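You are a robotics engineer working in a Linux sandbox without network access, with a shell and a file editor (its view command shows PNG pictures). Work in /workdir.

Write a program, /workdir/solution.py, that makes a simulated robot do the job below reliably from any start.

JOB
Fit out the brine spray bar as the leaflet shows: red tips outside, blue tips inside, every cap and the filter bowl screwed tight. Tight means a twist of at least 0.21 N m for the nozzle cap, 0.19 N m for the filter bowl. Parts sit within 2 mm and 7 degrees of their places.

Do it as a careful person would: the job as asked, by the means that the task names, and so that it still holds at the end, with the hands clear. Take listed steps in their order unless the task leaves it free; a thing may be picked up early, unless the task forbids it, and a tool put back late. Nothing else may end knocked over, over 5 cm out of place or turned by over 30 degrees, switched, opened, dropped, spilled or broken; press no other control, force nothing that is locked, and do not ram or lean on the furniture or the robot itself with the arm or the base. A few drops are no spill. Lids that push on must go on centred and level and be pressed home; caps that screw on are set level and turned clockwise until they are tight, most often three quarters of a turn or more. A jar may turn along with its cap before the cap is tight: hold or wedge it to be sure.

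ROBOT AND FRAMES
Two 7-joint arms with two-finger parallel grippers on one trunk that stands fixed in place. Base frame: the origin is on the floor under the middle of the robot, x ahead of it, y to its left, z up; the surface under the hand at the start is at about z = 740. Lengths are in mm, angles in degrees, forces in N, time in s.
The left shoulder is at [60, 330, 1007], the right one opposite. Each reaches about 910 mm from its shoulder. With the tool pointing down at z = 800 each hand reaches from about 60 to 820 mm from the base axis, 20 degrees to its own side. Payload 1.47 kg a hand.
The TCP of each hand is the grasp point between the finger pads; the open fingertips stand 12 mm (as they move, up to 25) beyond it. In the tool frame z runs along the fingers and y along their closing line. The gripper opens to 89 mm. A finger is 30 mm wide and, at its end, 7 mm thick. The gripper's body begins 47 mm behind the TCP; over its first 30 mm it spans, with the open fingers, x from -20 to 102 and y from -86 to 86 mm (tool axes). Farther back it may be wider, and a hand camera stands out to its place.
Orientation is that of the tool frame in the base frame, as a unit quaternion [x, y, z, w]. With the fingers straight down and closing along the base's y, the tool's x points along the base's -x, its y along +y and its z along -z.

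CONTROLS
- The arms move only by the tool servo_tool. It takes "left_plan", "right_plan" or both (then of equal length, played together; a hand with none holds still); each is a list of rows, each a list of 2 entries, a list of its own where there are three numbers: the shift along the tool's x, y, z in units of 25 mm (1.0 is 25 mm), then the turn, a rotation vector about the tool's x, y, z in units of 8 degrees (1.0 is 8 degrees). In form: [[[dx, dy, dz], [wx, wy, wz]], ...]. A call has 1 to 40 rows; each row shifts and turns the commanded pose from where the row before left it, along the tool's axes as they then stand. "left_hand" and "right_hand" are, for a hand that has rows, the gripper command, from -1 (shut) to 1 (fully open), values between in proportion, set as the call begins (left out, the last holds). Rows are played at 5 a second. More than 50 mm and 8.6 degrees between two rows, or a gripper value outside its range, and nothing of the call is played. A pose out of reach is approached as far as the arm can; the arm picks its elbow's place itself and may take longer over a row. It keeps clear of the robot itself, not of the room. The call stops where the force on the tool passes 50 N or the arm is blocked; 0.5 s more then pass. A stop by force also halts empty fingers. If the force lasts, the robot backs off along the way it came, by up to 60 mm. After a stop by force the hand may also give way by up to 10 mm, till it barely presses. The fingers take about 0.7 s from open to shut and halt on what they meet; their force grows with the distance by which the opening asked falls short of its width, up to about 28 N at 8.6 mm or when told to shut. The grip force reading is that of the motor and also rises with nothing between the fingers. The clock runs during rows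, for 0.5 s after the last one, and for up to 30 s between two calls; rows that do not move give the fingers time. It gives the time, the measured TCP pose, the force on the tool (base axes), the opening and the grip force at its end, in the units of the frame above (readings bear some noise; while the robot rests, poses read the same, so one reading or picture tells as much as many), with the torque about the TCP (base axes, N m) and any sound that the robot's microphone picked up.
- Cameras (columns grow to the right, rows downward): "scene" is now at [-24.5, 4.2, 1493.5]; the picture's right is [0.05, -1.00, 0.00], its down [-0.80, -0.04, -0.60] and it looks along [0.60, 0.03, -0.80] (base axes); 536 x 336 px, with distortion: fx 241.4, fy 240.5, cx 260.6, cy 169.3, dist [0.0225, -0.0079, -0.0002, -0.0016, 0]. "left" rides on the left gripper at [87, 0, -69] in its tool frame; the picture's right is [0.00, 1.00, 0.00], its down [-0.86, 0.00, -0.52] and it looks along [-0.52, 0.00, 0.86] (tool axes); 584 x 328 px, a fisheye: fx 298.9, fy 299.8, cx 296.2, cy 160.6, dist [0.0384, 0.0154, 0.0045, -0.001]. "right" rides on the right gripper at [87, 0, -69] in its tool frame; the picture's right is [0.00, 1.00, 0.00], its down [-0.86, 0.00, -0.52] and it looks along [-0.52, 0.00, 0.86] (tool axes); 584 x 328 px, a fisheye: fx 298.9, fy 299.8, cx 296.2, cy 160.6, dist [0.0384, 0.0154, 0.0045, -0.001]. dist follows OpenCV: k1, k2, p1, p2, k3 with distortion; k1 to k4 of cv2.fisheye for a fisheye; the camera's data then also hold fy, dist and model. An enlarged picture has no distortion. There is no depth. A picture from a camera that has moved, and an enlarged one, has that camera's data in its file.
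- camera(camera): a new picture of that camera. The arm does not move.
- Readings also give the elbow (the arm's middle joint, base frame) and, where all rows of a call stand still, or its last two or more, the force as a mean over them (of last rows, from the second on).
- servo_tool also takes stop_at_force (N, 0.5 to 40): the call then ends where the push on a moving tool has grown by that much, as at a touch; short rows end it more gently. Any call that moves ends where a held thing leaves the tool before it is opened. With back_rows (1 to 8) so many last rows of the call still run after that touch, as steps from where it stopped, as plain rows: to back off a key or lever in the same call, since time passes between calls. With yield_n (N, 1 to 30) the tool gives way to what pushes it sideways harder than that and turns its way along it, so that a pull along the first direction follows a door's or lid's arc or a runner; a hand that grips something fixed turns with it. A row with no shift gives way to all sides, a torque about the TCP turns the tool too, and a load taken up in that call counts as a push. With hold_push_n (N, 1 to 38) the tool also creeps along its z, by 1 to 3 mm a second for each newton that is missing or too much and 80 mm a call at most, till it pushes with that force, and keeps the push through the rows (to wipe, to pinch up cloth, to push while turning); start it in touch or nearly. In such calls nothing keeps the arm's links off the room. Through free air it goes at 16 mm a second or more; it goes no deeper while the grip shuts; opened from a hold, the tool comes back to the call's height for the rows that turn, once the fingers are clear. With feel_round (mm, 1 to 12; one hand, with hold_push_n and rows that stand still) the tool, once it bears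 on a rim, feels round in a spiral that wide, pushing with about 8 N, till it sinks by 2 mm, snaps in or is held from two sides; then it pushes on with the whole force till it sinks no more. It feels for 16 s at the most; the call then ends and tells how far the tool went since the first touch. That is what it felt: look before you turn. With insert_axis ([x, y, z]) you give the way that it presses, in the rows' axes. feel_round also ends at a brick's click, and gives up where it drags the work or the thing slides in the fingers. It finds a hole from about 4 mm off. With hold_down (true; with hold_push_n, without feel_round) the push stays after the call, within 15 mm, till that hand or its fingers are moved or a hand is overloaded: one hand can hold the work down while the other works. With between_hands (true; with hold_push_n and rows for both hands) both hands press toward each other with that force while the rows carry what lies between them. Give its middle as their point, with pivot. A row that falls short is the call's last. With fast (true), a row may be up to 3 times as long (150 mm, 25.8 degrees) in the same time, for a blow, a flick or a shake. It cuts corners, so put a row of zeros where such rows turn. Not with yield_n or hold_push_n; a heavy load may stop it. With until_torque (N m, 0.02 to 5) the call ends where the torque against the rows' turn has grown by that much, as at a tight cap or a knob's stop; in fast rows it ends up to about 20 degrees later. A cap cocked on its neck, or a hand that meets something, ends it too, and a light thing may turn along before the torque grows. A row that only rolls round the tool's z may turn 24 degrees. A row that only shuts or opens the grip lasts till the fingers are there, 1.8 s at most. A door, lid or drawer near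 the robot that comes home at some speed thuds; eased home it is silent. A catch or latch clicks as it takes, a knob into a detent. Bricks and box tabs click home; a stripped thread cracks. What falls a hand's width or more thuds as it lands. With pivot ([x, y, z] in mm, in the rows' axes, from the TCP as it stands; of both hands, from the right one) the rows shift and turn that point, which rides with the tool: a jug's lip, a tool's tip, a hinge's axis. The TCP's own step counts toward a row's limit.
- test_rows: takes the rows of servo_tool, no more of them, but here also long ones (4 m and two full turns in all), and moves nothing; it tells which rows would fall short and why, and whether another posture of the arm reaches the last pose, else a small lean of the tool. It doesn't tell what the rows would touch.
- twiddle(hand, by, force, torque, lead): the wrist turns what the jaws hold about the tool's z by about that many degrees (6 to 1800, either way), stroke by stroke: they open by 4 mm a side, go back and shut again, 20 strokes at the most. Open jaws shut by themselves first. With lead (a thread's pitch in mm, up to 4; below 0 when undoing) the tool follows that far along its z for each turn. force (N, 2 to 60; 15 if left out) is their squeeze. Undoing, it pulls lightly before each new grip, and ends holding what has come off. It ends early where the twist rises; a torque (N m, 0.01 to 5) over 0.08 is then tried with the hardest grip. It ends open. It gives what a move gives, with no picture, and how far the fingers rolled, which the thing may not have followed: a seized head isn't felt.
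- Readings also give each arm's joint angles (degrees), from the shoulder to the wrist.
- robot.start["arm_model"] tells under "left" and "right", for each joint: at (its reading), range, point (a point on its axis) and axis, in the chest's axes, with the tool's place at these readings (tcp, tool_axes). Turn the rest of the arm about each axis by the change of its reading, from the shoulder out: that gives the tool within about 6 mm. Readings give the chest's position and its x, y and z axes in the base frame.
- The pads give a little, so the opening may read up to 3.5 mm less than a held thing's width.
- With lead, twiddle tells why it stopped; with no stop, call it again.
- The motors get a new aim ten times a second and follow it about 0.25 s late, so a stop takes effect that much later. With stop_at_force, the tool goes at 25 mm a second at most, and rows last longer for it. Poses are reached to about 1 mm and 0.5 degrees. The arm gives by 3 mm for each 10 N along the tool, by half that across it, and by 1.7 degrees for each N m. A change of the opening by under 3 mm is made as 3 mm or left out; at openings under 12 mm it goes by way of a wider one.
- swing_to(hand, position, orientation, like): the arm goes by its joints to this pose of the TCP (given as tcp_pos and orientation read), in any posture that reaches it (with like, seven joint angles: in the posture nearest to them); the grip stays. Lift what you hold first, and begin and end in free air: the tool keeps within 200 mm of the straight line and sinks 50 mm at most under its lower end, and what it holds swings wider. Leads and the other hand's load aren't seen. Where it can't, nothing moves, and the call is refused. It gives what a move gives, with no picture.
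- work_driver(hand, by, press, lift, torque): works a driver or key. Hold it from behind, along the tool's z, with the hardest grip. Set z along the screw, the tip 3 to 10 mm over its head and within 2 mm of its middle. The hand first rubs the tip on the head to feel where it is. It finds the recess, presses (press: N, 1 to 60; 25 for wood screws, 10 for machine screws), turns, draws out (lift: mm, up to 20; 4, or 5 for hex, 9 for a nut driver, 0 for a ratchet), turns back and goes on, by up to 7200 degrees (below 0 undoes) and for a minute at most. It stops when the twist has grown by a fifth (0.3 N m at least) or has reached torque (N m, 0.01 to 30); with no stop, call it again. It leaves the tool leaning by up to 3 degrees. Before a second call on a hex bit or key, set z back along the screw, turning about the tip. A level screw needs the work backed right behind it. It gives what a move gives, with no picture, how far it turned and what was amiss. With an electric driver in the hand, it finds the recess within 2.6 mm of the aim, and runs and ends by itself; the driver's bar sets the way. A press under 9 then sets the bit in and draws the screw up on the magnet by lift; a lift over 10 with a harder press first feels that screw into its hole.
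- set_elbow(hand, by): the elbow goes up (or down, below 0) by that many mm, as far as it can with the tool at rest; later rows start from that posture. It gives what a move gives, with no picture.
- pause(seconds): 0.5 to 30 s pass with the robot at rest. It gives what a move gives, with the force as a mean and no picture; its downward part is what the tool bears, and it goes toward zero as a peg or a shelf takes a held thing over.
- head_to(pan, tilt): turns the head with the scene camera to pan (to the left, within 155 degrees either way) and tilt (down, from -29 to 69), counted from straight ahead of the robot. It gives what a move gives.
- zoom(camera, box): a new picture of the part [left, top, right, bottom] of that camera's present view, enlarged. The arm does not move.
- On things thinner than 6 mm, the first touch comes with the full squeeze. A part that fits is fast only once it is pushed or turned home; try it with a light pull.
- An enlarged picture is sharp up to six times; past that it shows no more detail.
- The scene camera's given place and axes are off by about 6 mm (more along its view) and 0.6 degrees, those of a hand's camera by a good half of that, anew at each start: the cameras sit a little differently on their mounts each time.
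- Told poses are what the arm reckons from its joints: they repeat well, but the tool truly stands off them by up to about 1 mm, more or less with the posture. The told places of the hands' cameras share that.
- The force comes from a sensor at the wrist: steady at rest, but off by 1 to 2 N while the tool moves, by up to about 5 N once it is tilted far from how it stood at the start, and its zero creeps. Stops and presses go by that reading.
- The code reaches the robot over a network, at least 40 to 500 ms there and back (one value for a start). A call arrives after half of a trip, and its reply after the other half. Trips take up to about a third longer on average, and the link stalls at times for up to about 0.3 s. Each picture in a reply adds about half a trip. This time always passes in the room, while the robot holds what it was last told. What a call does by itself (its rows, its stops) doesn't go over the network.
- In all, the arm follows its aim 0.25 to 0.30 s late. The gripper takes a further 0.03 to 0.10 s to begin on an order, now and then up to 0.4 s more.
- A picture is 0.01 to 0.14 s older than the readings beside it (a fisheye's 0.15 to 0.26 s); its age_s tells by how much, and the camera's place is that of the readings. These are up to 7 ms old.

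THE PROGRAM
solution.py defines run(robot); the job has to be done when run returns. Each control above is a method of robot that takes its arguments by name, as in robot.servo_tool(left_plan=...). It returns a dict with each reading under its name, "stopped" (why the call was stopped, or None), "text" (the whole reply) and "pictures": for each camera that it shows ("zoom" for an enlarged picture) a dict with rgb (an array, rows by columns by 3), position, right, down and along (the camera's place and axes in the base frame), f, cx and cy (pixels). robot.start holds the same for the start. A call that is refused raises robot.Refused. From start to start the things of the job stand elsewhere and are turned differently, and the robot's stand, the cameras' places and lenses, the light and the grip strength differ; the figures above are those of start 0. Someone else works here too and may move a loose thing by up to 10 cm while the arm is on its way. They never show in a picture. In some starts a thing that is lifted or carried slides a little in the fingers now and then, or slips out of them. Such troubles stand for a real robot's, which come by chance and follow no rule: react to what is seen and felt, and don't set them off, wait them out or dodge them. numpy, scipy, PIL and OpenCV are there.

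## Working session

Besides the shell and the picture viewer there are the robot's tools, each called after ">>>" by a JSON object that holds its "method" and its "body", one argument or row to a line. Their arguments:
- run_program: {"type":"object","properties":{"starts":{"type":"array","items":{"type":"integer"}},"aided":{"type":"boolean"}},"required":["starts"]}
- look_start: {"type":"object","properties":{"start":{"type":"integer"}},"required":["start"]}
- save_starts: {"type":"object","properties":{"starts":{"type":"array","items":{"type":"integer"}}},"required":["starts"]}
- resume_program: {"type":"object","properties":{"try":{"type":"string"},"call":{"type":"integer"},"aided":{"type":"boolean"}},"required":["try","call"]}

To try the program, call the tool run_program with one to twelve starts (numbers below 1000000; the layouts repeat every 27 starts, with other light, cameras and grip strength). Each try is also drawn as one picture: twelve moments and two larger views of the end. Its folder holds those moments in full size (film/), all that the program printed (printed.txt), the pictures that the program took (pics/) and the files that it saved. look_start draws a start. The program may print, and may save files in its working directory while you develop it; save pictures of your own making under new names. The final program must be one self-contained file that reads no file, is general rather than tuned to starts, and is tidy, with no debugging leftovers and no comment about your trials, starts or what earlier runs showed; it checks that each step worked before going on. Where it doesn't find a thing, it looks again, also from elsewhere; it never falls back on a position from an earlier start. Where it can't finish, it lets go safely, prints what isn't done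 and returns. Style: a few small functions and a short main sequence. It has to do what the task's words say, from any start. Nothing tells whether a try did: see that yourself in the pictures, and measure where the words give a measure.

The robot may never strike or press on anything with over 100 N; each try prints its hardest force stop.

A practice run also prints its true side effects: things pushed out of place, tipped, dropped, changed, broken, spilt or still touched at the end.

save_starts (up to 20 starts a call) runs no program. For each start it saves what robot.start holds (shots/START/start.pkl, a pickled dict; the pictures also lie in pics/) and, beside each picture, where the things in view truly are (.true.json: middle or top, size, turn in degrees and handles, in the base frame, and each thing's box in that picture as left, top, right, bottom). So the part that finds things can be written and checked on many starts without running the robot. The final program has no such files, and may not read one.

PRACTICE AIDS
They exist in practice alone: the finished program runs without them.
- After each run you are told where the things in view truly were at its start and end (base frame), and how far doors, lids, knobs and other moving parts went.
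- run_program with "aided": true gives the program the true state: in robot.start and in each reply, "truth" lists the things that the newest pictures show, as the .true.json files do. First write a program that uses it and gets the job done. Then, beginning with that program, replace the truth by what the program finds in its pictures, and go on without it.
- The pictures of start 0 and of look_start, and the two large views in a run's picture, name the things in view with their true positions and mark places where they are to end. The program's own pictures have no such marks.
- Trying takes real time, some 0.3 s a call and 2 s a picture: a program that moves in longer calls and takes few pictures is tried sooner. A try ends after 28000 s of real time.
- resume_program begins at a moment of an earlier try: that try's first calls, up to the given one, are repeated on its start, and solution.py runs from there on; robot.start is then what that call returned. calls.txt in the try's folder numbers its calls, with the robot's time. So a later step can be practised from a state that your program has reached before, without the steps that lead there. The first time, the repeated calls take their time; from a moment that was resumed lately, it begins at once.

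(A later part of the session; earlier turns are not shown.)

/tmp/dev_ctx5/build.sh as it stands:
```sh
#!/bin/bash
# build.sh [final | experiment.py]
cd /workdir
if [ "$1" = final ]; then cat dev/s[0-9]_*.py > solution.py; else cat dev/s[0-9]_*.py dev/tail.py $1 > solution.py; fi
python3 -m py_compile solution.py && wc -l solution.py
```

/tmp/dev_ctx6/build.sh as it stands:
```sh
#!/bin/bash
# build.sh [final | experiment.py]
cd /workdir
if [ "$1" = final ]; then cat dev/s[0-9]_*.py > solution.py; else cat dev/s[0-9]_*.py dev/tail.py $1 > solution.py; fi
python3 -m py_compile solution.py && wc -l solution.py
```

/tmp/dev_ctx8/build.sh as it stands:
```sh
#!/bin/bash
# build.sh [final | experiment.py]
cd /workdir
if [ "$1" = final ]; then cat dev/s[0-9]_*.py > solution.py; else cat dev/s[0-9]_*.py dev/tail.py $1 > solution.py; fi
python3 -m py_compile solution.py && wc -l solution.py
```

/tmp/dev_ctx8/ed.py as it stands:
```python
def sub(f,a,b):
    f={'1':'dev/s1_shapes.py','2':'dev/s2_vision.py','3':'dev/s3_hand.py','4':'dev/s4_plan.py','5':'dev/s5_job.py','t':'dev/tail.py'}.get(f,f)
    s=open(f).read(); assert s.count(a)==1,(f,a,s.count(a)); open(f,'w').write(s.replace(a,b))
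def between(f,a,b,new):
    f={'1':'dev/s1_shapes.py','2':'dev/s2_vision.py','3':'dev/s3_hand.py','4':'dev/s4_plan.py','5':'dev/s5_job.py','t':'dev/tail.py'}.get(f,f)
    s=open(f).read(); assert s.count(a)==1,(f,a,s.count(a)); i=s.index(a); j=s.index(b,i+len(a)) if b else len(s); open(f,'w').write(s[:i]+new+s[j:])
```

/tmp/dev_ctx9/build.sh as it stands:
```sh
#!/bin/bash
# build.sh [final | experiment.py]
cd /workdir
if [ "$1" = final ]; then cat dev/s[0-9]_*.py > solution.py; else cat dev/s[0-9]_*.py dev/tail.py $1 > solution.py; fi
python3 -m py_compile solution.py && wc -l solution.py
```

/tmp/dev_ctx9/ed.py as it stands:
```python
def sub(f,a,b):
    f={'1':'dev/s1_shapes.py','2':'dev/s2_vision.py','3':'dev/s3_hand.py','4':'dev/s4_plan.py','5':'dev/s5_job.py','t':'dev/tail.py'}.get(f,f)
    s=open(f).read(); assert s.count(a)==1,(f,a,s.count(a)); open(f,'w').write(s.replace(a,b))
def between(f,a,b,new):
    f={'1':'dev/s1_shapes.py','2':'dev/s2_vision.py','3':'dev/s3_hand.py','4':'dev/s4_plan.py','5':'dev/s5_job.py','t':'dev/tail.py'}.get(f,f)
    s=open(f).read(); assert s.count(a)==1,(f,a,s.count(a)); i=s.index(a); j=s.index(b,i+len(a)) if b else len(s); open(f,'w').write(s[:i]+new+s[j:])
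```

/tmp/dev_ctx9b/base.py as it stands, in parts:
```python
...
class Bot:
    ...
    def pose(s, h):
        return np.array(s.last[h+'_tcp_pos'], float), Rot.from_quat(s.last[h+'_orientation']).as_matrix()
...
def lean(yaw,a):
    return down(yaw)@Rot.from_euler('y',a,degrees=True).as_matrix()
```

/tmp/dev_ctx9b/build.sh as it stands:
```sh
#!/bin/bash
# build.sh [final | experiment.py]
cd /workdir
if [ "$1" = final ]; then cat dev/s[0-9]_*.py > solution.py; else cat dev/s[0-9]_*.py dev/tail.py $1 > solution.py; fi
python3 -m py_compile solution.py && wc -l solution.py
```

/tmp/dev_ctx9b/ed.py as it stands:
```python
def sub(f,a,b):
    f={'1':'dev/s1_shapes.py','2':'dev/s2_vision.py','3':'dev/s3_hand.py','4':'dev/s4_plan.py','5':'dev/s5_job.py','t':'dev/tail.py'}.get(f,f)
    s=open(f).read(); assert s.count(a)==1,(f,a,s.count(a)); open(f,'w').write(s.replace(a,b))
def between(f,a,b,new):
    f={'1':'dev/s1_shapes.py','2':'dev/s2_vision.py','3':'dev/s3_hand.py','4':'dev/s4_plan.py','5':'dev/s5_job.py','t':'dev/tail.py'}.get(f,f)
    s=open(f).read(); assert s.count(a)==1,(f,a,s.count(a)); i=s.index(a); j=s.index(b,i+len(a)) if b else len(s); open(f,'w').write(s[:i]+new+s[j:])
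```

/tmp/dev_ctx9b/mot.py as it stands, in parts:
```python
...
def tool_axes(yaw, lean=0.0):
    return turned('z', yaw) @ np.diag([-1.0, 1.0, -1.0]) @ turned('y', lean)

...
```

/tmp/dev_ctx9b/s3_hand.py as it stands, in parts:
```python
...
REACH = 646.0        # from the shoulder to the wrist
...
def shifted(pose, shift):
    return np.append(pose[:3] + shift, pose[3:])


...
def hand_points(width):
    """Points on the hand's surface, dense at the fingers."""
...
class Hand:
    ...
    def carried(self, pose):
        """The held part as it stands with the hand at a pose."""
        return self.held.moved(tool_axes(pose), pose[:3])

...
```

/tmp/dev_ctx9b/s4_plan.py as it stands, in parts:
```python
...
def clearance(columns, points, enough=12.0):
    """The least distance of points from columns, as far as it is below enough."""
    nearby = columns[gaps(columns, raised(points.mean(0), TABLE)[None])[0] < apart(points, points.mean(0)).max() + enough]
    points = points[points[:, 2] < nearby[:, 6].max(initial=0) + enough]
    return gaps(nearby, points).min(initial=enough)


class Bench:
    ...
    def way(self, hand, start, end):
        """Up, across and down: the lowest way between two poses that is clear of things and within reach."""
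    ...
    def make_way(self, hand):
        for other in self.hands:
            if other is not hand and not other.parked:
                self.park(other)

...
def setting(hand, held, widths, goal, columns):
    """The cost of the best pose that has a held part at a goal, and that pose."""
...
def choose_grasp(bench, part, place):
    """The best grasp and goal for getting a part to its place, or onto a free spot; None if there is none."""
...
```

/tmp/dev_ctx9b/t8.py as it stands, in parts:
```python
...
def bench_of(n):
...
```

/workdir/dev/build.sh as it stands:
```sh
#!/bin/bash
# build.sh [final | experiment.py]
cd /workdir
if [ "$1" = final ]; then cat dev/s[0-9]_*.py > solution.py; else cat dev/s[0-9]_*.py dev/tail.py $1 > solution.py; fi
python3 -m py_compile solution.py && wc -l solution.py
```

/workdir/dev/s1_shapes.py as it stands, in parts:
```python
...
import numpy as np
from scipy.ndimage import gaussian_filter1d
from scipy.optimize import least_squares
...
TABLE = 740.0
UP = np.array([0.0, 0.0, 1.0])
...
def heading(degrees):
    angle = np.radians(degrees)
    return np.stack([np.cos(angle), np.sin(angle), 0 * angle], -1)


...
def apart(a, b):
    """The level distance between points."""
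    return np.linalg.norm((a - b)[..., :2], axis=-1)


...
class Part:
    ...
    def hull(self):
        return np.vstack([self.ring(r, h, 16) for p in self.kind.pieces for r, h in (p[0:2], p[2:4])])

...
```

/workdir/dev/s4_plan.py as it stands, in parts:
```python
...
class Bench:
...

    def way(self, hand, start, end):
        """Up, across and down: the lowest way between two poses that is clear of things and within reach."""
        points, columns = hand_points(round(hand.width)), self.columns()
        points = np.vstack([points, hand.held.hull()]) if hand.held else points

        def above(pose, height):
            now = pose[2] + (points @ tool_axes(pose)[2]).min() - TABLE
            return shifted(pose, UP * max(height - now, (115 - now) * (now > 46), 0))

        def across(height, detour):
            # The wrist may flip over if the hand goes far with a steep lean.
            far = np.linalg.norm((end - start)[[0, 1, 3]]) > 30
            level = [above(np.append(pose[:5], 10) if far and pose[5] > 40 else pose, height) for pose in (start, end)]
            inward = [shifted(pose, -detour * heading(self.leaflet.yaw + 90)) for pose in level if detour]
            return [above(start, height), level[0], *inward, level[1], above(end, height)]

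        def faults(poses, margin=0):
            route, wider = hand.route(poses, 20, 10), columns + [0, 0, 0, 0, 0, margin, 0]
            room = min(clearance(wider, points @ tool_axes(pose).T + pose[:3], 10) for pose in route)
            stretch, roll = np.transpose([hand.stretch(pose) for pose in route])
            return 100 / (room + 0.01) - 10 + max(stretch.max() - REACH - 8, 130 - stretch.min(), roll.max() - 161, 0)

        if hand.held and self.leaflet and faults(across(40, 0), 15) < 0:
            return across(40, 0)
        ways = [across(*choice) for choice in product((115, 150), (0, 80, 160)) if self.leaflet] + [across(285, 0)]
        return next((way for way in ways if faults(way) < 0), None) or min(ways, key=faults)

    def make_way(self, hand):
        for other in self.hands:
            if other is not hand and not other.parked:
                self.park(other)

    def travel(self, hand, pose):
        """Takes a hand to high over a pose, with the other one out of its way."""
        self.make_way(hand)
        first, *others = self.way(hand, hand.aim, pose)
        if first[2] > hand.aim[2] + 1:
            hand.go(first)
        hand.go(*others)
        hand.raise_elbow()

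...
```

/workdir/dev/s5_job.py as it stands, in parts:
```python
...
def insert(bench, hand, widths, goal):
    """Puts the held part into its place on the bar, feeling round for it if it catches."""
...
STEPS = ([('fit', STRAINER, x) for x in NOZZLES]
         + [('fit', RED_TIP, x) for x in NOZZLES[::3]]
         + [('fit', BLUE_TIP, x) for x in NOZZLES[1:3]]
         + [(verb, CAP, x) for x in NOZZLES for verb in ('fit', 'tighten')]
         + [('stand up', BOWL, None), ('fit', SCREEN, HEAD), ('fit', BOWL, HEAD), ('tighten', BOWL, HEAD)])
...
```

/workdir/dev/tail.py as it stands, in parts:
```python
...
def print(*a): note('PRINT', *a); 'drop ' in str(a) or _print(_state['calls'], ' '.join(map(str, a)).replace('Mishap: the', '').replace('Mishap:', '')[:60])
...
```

```bash
cd /workdir && W=220 dev/lg 039_start55 440 500 "detect|likeness" | head -70
```

```text
 440 756 > insert right (27, 12) Goal[[600.2 -85.5] 255 0.0]
 443 761 refine V443 <blue tip [600.23, -85.66, 864.81] t0.0 b-36 s0.99> -> <blue tip [600.0, -85.36, 864.81] t0.0 b-102 s1.00> 
 443 761 examine_load -> None <blue tip [0.21, -0.05, 22.59] t179.8 b-11 s1.00>[0.004, -0.001, -1.0] 
 445 765 feel [600.4 -85.7 856.6 300. -0. 0.2] -> False at [600.4 -85.8 856.8 300. -0. 0.3] w12.0 F[0.3, 0.0, 0.1] Tz0.01 q[8, 31, 20, 95, -12, 56, -88] e1231 
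 449 769 settle [600.4 -85.7 852.6 300. -0. 0.2] -> None at [600.1 -85.8 852.5 300. -0. 0.3] w12.0 F[0.1, 0.1, -0.4] Tz0.01 q[8, 32, 20, 95, -12, 56, -88] e1230 
 450 770 feel [600.4 -85.7 845.6 300. -0. 0.2] -> False at [600.4 -85.6 847.3 300. -0. 0.3] w12.0 F[-0.6, -0.2, 2.7] Tz0.01 q[8, 32, 20, 95, -12, 55, -88] e1229 
 453 773 refine V453 <blue tip [600.15, -85.48, 825.0] t0.0 b0 s0.00> -> <blue tip [600.39, -85.26, 825.29] t0.6 b80 s1.00> 
 453 773 inspect right blue tip 255 -> True 
 453 773 > work (fit, cap, 95)
 455 781 park right -> None at [237.2 -608.5 1050.2 218.3 0. 0.1] w26.7 F[0.3, 0.0, -0.3] Tz0.01 q[-39, -30, -14, 130, -7, 79, -88] e1286 
 456 781 choose_grasp <cap [425.34, 220.13, 748.0] t0.0 b171 s0.98> 95 -> (G[left [425.3 220.1 767.7 220. 0. 0. ] rel237 (43, 31) held[0. 0. 19.7] c3], Goal[[600.5 74.2] 95 0.0]) 
 457 783 > look_at left [425.3 220.1 767.7 220. 0. 0. ] <cap [425.34, 220.13, 748.0] t0.0 b171 s0.98>
 459 787 <look_at -> <cap [425.79, 220.79, 748.0] t0.0 b32 s0.98> 
 460 787 choose_grasp <cap [425.79, 220.79, 748.0] t0.0 b32 s0.98> 95 -> (G[left [425.8 220.8 767.7 220. 0. 0. ] rel237 (43, 31) held[-0. -0. 19.7] c2], Goal[[600.5 74.2] 95 0.0]) 
 460 787 > take G[left [425.8 220.8 767.7 220. 0. 0. ] rel237 (43, 31) held[-0. -0. 19.7] c2]
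 466 798 refine V466 <cap [425.79, 220.79, 748.0] t0.0 b32 s0.98> -> <cap [425.79, 220.77, 748.0] t0.0 b92 s0.85> 
 466 798 refine V466 <cap [425.79, 220.77, 748.0] t0.0 b92 s0.85> -> <cap [425.75, 220.74, 747.96] t0.0 b97 s0.85> 
 470 802 settle [425.8 220.8 767.7 220. 0. 0. ] -> None at [426.7 220.5 767.9 219.7 -0.3 -0.2] w42.4 F[0.6, -0.1, 1.1] Tz0.02 q[-27, 10, 42, 146, -15, 27, 67] e1288 
 471 804 grip 0 -> None w32.1 gf27.8 
 473 807 > insert left (43, 31) Goal[[600.5 74.2] 95 0.0]
 475 810 stopped: in row 5 (left hand): the held thing left the tool; the commanded p 
 475 810 GO from [426.1 220.7 882.8 219.9 -0.1 -0.1] to [600.8 74.4 882.7 210. -0. -0.2] at [518.8 153.8 883. 214.8 -0.2 -0.3] w0.0 F[0.5, 0.0, 0.9] Tz0.01 q[-27, 15, 50, 119, -14, 52, 66] e1281 time_s: 810.3 left_tcp_po
 475 810 ! insert Trouble('the cap slipped out of the fingers')
 475 810 ! work Trouble('the cap slipped out of the fingers')
 475 810 PRINT Mishap: the cap slipped out of the fingers.
 475 810 > recover (fit, cap, 95)
 477 816 park left -> None at [260.3 591.5 1048.8 288.4 0.1 -0.2] w0.0 F[0.6, -0.1, 1.0] Tz0.01 q[-67, -30, 11, 131, 6, 79, 50] e1287 
 480 824 refine V480 <cap [600.47, 74.16, 819.0] t0.0 b0 s0.00> -> <cap [600.47, 74.16, 819.0] t0.0 b0 s0.00> 
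 480 824 refine V480 <cap [600.47, 74.16, 814.0] t0.0 b0 s0.00> -> <cap [600.47, 74.15, 813.29] t0.3 b-55 s0.00> 
 482 829 refine V482 <cap [600.47, 74.16, 819.0] t0.0 b0 s0.00> -> <cap [600.47, 74.16, 819.0] t0.0 b0 s0.00> 
 482 829 refine V482 <cap [600.47, 74.16, 814.0] t0.0 b0 s0.00> -> <cap [600.49, 74.2, 812.01] t0.1 b45 s0.00> 
 482 829 refine V482 <cap [600.47, 74.16, 819.0] t0.0 b0 s0.00> -> <cap [605.14, 73.82, 811.97] t36.7 b46 s0.00> 
 482 829 inspect left cap 95 -> False (1.5s)
 485 838 elbow [17, 55, 40, 58, -33, 77, -16] e1140 -> at [599.9 -85.1 878.2 112.4 0.1 0.1] w44.4 F[0.5, -0.1, 1.2] Tz0.01 q[26, 51, 22, 59, -18, 73, -22] e1154
 486 838 refine V486 <blue tip [600.0, -85.77, 825.0] t0.0 b0 s0.00> -> <blue tip [600.43, -85.63, 825.98] t1.0 b-31 s0.98> 
 486 838 inspect left blue tip 255 -> True 
 489 844 refine V489 <blue tip [600.09, -5.9, 825.0] t0.0 b0 s0.00> -> <blue tip [600.13, -5.72, 824.66] t1.9 b59 s1.00> 
 489 844 inspect left blue tip 175 -> True 
 492 853 park left -> None at [259.4 591.8 1050.5 322.4 -0. 0.1] w44.4 F[0.7, 0.0, 1.1] Tz0.01 q[-15, -34, -28, 130, -16, 81, 106] e1275 
 494 858 refine V494 <red tip [600.09, -165.28, 825.0] t0.0 b0 s0.00> -> <red tip [600.14, -165.18, 824.85] t1.6 b108 s1.00> 
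 494 858 inspect right red tip 335 -> True 
 497 864 refine V497 <red tip [599.99, 74.62, 825.0] t0.0 b0 s0.00> -> <red tip [600.0, 75.15, 825.38] t1.6 b20 s1.00> 
 497 864 inspect right red tip 95 -> True 
 497 864 > take_stock 
 499 873 park right -> None at [238.1 -609.2 1050.4 92.6 0.1 0.1] w44.8 F[0.2, 0.4, -0.4] Tz0.01 q[-19, -34, -29, 130, -16, 81, 46] e1275 
```

View /workdir/runs/039_start55/film.png

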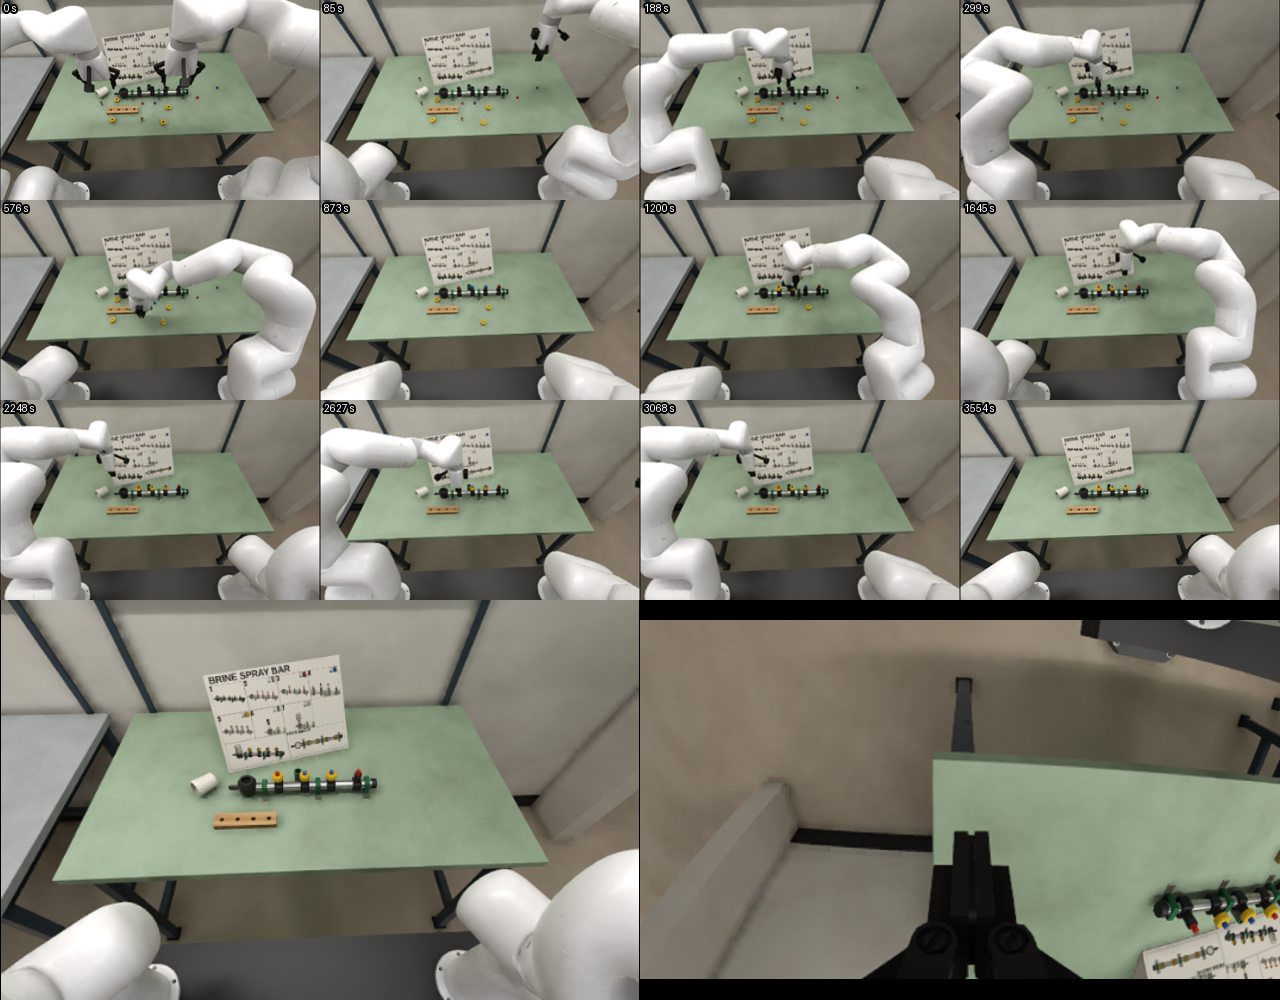

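```bash
cd /workdir && for d in runs/0*/; do if [ -f $d/log.txt ] && ! grep -q "drop test\|def _drop\|_DROP" $d/solution.py; then grep -B4 "PRINT Mishap: the .* slipped" $d/log.txt | grep "GO from\|stopped:\|PRINT" | sed -E "s/ w[0-9.]+ F.*//; s/; the commanded.*//" | sed "s|^|$(basename $d) |" | cut -c1-230; fi; done | head -120; head -30 dev/x6.py
```

```text
036_start38  664   1287       stopped: in row 7 (left hand): the held thing left the tool
036_start38  664   1287 PRINT Mishap: the filter bowl slipped out of the fingers.
037_start43  384    744       stopped: in row 5 (right hand): the held thing left the tool
037_start43  384    744     GO from [ 625.9 -298.2  887.2   60.2   -0.     0. ] to [700.7 -36.1 887.2  80.   -0.    0. ] at [ 675.  -183.8  887.2   69.5   -0.     0.2]
037_start43  384    744 PRINT Mishap: the blue tip slipped out of the fingers.
038_start70  565   1115       stopped: in row 4 (right hand): the held thing left the tool
038_start70  565   1115     GO from [ 594.7 -201.2  883.5  219.9   -0.1   -0.1] to [ 699.5 -114.6  883.4  260.    -0.    -0.4] at [ 645.  -163.7  882.9  238.6    0.    -0.2]
038_start70  565   1115 PRINT Mishap: the cap slipped out of the fingers.
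038_start70  797   1589       stopped: in row 5 (left hand): the held thing left the tool
038_start70  797   1589     GO from [719.8 417.8 916.3 189.8   0.    0. ] to [700.5 219.6 916.3 190.   -0.   -0.1] at [713.7 284.6 916.2 190.    0.    0. ]
038_start70  797   1589 PRINT Mishap: the filter bowl slipped out of the fingers.
038_start70  926   1863       stopped: in row 14 (left hand): the held thing left the tool
038_start70  926   1863     GO from [480.9   2.  918.  126.   -0.   60. ] to [698.9 216.  939.4  70.    0.  -33.9] at [639.1 130.1 941.5  87.8   0.2 -19.9]
038_start70  926   1863 PRINT Mishap: the filter bowl slipped out of the fingers.
039_start55  475    810       stopped: in row 5 (left hand): the held thing left the tool
039_start55  475    810     GO from [426.1 220.7 882.8 219.9  -0.1  -0.1] to [600.8  74.4 882.7 210.   -0.   -0.2] at [518.8 153.8 883.  214.8  -0.2  -0.3]
039_start55  475    810 PRINT Mishap: the cap slipped out of the fingers.
# drop test: opens the fingers part of the way to the goal
_hover, _rng, _dropped = hover, None, set()
_dropping = True
LEANS, DROP_STEPS = (0, 0, 25, 45), (1, 3, 4, 7, 9, 11, 12, 13)
def hover(bench, hand, widths, goal):
    global _rng
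    _rng = _rng or np.random.default_rng(int(abs(bench.bar.origin[1]) * 1000))
    step = len(bench.fitted)
    if step in DROP_STEPS and (step, hand.held.kind.name) not in _dropped:
        _dropped.add((step, hand.held.kind.name))
        cost, pose = setting(hand, hand.held, widths, goal, bench.columns())
        if pose is not None:
            way = bench.way(hand, hand.aim, pose); route = hand.route(way, 10, 3); mid = route[int(len(route) * _rng.uniform(0, 0.999))].copy()
            hand.go(way[0]); hand.go(*way[1:-1][:0], mid)
            if mid[2] > 850:
                mid[5] += _rng.choice(LEANS) * (hand.held.kind is not BOWL)
                if hand.strain(mid) < np.inf and mid[5] < 64: hand.go(mid)
            note('DROP', _fmt(hand.carried(hand.pose)), 'bar', ((hand.carried(hand.pose).middle - bench.bar.origin) @ spun(bench.bar.yaw * UP))[:2])
            name, hand.held = hand.held.kind.name, None; hand.grip(hand.width + 12)
            bench.robot.pause(seconds=1)
            raise Trouble(f'drop {name}')
    return _hover(bench, hand, widths, goal)
```

```bash
cd /workdir && python3 - <<'EOF'
import sys; sys.path.insert(0,'dev')
from ed import *
between('4','    def way(self, hand, start, end):','    def make_way(','''    def way(self, hand, start, end):
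        """Up, across and down: the lowest way between two poses that is clear of things and within reach."""
        points, columns = hand_points(round(hand.width)), self.columns()
        points = np.vstack([points, hand.held.hull()]) if hand.held else points

        def at(pose, height):
            return shifted(pose, UP * (TABLE + height - pose[2] - (points @ tool_axes(pose)[2]).min()))

        def above(pose, height):
            over_bar = pose[2] > at(pose, 46)[2]
            return max(pose, at(pose, max(height, 115 * over_bar)), key=lambda pose: pose[2])

        def room(pose, enough=10):
            return clearance(columns, points @ tool_axes(pose).T + pose[:3], enough)

        def across(height, detour):
            # The wrist may flip over if the hand goes far with a steep lean.
            far = np.linalg.norm((end - start)[[0, 1, 3]]) > 30
            level = [above(np.append(pose[:5], 10) if far and pose[5] > 40 else pose, height) for pose in (start, end)]
            inward = [shifted(pose, -detour * heading(self.leaflet.yaw + 90)) for pose in level if detour]
            return [above(start, height), level[0], *inward, level[1], above(end, height)]

        def skim(poses):
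            """Just over whatever is underneath, so that a part that slips out does not fall far."""
            route = hand.route([at(pose, 40) for pose in poses], 12)
            heights = [next((h for h in range(40, 150, 5) if room(at(pose, h), 16) > 15), 150) for pose in route]
            heights = maximum_filter1d(heights, 3)
            return [above(start, heights[0]), *map(at, route, heights), poses[-1]]

        def faults(poses):
            route = hand.route(poses, 20, 10)
            stretch, roll = np.transpose([hand.stretch(pose) for pose in route])
            excess = max(stretch.max() - REACH - 8, 130 - stretch.min(), roll.max() - 161, 0)
            return 100 / (min(map(room, route)) + 0.01) - 10 + excess

        if hand.held and apart(start[:3], end[:3]) > 40 and faults(low := skim(across(40, 0))) < 0:
            return low
        ways = [across(*choice) for choice in product((115, 150), (0, 80, 160)) if self.leaflet] + [across(285, 0)]
        ways = [across(40, 0)] * bool(hand.held) + ways
        return next((way for way in ways if faults(way) < 0), None) or min(ways, key=faults)

''')
sub('1','from scipy.ndimage import gaussian_filter1d','from scipy.ndimage import gaussian_filter1d, maximum_filter1d')
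EOF
cat dev/t8.py | head -40
```

```text
import sys; sys.path.insert(0,'dev')
from lib import *
from truths import things
class FV:
    def evidence(s,c): return np.ones((4,4),np.float32)
    def project(s,p): return np.ones(p.shape[:-1]+(2,))
class FR:
    Refused=KeyError
    def __init__(s,n): s.start=pickle.load(open(f'/workdir/shots/{n}/start.pkl','rb'))
    def test_rows(s,**k): return {'text':''}
def bench_of(n):
    b=Bench(FR(n)); T=things(n)+[dict(name='strainer block',centre=[0,0,0],yaw=0)]; blk=[t for t in T if t['name']=='strainer block'][0]; yaw=blk['yaw']; c=raised(blk['centre'],TABLE)
    if heading(yaw+90)@c<0: yaw+=180
    b.block=Fixture(BLOCK,c,yaw); b.bar=Fixture(BAR,c+110*heading(yaw+90),yaw); b.leaflet=Fixture(LEAFLET,b.bar.world([140,135+60*(n in (13,16)),0]),yaw); b.views=[FV()]
    for t in T:
        if t['name'] in NAMES:
            k=NAMES[t['name']]; tl=np.radians(t['tilt']); b.loose.append(Part(k,np.array(t['centre']),heading(t['yaw']+BOWL_TURN)*np.sin(tl)+UP*np.cos(tl)))
    for h in b.hands:
        h.mount[:]=.01; h.seats={x:b.bar.world([x,0,0]) for x in NOZZLES if apart(b.bar.world([x,0,0]),h.shoulder)<728}; h.parked=True
    b.park=lambda h: setattr(h,'parked',True)
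    return b
def restore(r,n):
    s=r.state(n); b=Bench(FR(r.start%27))
    for k in 'bar block leaflet loose'.split(): setattr(b,k,s[k])
    b.done={('fit',p.kind,round((p.middle-b.bar.origin)@heading(b.bar.yaw))) for p in s['fitted']}
    b.views=[FV()]; b.misses=list(s.get('misses',[]))
    for h,d in zip(b.hands,s['hands']):
        for k in 'mount seats pose aim width joints parked held'.split(): setattr(h,k,d[k])
    b.park=lambda h: setattr(h,'parked',True)
    return b
BOWL_TURN=0
if __name__=='__main__':
  for n in map(int,sys.argv[1:]):
    b=bench_of(n)
    if not b.block.origin[0]: print(n,'no block'); continue
    out=[]; t0=time.time()
    for verb,kind,place in STEPS:
        if verb=='tighten': continue
        ps=[p for p in b.loose if p.kind is kind]
        if not ps: continue
```

```bash
cd /workdir && python3 - <<'EOF'
import sys; sys.path.insert(0,'dev')
from ed import *
between('4','    def way(self, hand, start, end):','    def make_way(','''    def way(self, hand, start, end):
        """Up, across and down: the lowest way between two poses that is clear of things and within reach."""
        points, columns = hand_points(round(hand.width)), self.columns()
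        points = np.vstack([points, hand.held.hull()]) if hand.held else points
        far = np.linalg.norm((end - start)[[0, 1, 3]]) > 30

        def at(pose, height):
            return shifted(pose, UP * (TABLE + height - pose[2] - (points @ tool_axes(pose)[2]).min()))

        def above(pose, height):
            over_bar = pose[2] > at(pose, 46)[2]
            return max(pose, at(pose, max(height, 115 * over_bar)), key=lambda pose: pose[2])

        def room(pose, enough=10):
            return clearance(columns, points @ tool_axes(pose).T + pose[:3], enough)

        def across(height, detour):
            # The wrist may flip over if the hand goes far with a steep lean.
            level = [above(np.append(pose[:5], 10) if far and pose[5] > 40 else pose, height) for pose in (start, end)]
            inward = [shifted(pose, -detour * heading(self.leaflet.yaw + 90)) for pose in level if detour]
            return [above(start, height), level[0], *inward, level[1], above(end, height)]

        def skim():
            """Just over whatever is underneath, so that a part that slips out does not fall far."""
            route = hand.route([at(pose, 40) for pose in across(40, 0)], 15)
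            heights = [next((h for h in range(40, 150, 5) if room(at(pose, h), 16) > 15), 150) for pose in route]
            heights = maximum_filter1d(heights, 3)
            return [above(start, heights[0]), *map(at, route, heights), above(end, heights[-1])]

        def faults(poses):
            route = hand.route(poses, 20, 10)
            stretch, roll = np.transpose([hand.stretch(pose) for pose in route])
            excess = max(stretch.max() - REACH - 8, 130 - stretch.min(), roll.max() - 161, 0)
            return 100 / (min(map(room, route)) + 0.01) - 10 + excess

        ways = [across(*choice) for choice in product((115, 150), (0, 80, 160)) if self.leaflet] + [across(285, 0)]
        if hand.held and self.leaflet:
            ways.insert(0, skim() if far else across(40, 0))
        return next((way for way in ways if faults(way) < 0), None) or min(ways, key=faults)

''')
EOF
cat > /tmp/w1.py <<'EOF'
import sys; sys.path.insert(0,'dev')
from t8 import *
for n in map(int,sys.argv[1:]):
    b=bench_of(n)
    for verb,kind,place in STEPS:
        if verb=='tighten': continue
        ps=[p for p in b.loose if p.kind is kind]
        if not ps: continue
        m=choose_grasp(b,ps[0],place)
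        if not m: print('none'); continue
        g,goal=m; h=g.hand; b.loose.remove(g.part); h.held=g.held; h.width=g.widths[1]; h.aim=h.pose=shifted(g.pose,32*UP)
        c,pose=setting(h,h.held,g.widths,goal,b.columns()); t=time.time(); w=b.way(h,h.aim,pose)
        print(n,kind.name,goal.place,f'{time.time()-t:.2f}s',[int(h.carried(p).hull()[:,2].min()-TABLE) for p in w]); h.held=None
        if goal.place is not None: b.done.add(('fit',kind,place))
EOF
export OMP_NUM_THREADS=1; python3 /tmp/w1.py 1 6 2>&1 | cut -c1-220
```

```text
1 strainer 95 0.05s [40, 40, 40, 40, 40, 40, 40, 40, 55, 75, 80, 80, 80, 80, 80, 80, 85, 95, 95, 95, 95, 115]
1 strainer 175 0.03s [40, 40, 40, 40, 40, 40, 40, 40, 40, 40, 40, 65, 85, 95, 95, 95, 95, 115]
1 strainer 255 0.03s [45, 45, 75, 95, 95, 95, 95, 95, 115]
1 strainer 335 0.27s [40, 40, 40, 85, 110, 110, 110, 110, 115, 115, 115, 115, 115, 115, 110, 110, 100, 90, 85, 85, 85, 75, 60, 55, 50, 40, 40, 40, 40, 40, 40, 40, 40, 60, 75, 75, 75, 85, 95, 95, 95, 95, 115]
1 red tip 95 0.12s [40, 40, 40, 40, 55, 65, 65, 70, 75, 90, 95, 95, 95, 95, 95, 95, 95, 95, 95, 95, 95, 95, 95, 95, 95, 95, 95, 95, 95, 95, 95, 95, 115]
1 red tip 335 0.08s [40, 40, 40, 50, 50, 80, 90, 90, 90, 90, 90, 95, 95, 95, 95, 95, 95, 95, 95, 95, 95, 115]
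1 blue tip 175 0.08s [40, 40, 40, 40, 40, 40, 40, 40, 40, 40, 40, 40, 40, 40, 40, 40, 40, 40, 40, 55, 55, 55, 55, 55, 85, 85, 90, 90, 90, 90, 95, 95, 95, 95, 115]
1 blue tip 255 0.05s [40, 40, 50, 60, 65, 80, 95, 95, 95, 95, 95, 115]
1 cap 95 0.07s [65, 65, 80, 80, 80, 80, 80, 80, 105, 110, 110, 110, 110, 110, 115]
1 cap 175 0.08s [40, 40, 40, 40, 40, 40, 40, 40, 40, 40, 40, 40, 40, 40, 40, 55, 95, 105, 110, 110, 110, 110, 110, 110, 110, 115]
1 cap 255 0.05s [40, 40, 40, 40, 40, 40, 40, 40, 40, 40, 40, 40, 55, 85, 110, 110, 110, 110, 110, 115]
1 cap 335 0.05s [40, 40, 40, 40, 45, 60, 60, 70, 110, 110, 110, 110, 110, 115]
1 filter bowl None 0.03s [40, 40, 40, 40, 40, 40, 40, 40, 40, 40, 40, 40, 40, 40, 40, 40, 40, 40, 40, 40, 40, 40, 40, 40, 40, 40, 40, 40, 40, 40, 40, 40]
1 filter screen 0 0.07s [95, 95, 95, 95, 100, 110, 110, 110, 110, 105, 95, 80, 80, 80, 80, 80, 115]
6 strainer 95 0.04s [40, 40, 40, 50, 65, 75, 80, 80, 80, 75, 85, 95, 95, 95, 95, 115]
6 strainer 175 0.03s [40, 40, 45, 60, 85, 95, 95, 95, 95, 115]
6 strainer None 0.02s [40, 40, 40, 40, 40, 40, 40, 40, 40, 40, 40, 40, 40, 40, 40, 40, 40, 40, 40, 40, 40, 40, 40, 40, 40, 40, 40, 40, 40, 40, 40, 40, 40, 40]
6 strainer 335 0.03s [45, 45, 70, 70, 70, 70, 90, 95, 95, 95, 95, 115]
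6 red tip 95 0.11s [40, 40, 55, 65, 70, 70, 85, 90, 95, 95, 95, 95, 90, 85, 95, 95, 95, 90, 90, 95, 95, 95, 95, 95, 90, 95, 95, 95, 95, 115]
6 red tip 335 0.03s [40, 40, 40, 40, 40, 40, 40, 40, 60, 75, 90, 95, 95, 95, 95, 115]
6 blue tip 175 0.04s [40, 40, 40, 40, 40, 50, 85, 90, 95, 95, 95, 95, 115]
6 cap 95 0.07s [55, 55, 70, 75, 80, 80, 80, 80, 80, 80, 105, 110, 110, 110, 110, 110, 115]
6 cap 175 0.05s [40, 40, 40, 40, 40, 40, 40, 40, 40, 40, 40, 55, 70, 105, 110, 110, 110, 110, 110, 115]
6 cap 255 0.04s [40, 40, 40, 40, 40, 45, 65, 90, 95, 95, 95, 95, 95, 115]
6 cap 335 0.06s [40, 40, 40, 40, 40, 75, 75, 80, 80, 80, 80, 105, 110, 110, 110, 110, 110, 115]
6 filter bowl None 0.02s [39, 39, 39, 39, 39, 40, 40, 40, 40, 40, 40, 40, 40, 39, 40, 40, 40, 40, 39, 40, 40, 39, 40, 39, 40, 40, 40, 40, 40, 40]
6 filter screen 0 0.13s [40, 40, 40, 40, 40, 60, 65, 70, 75, 75, 90, 105, 110, 110, 110, 110, 110, 110, 110, 110, 110, 110, 110, 95, 80, 80, 80, 80, 115]
```

```bash
cd /workdir && dev/build.sh
```

```text
1631 solution.py
```

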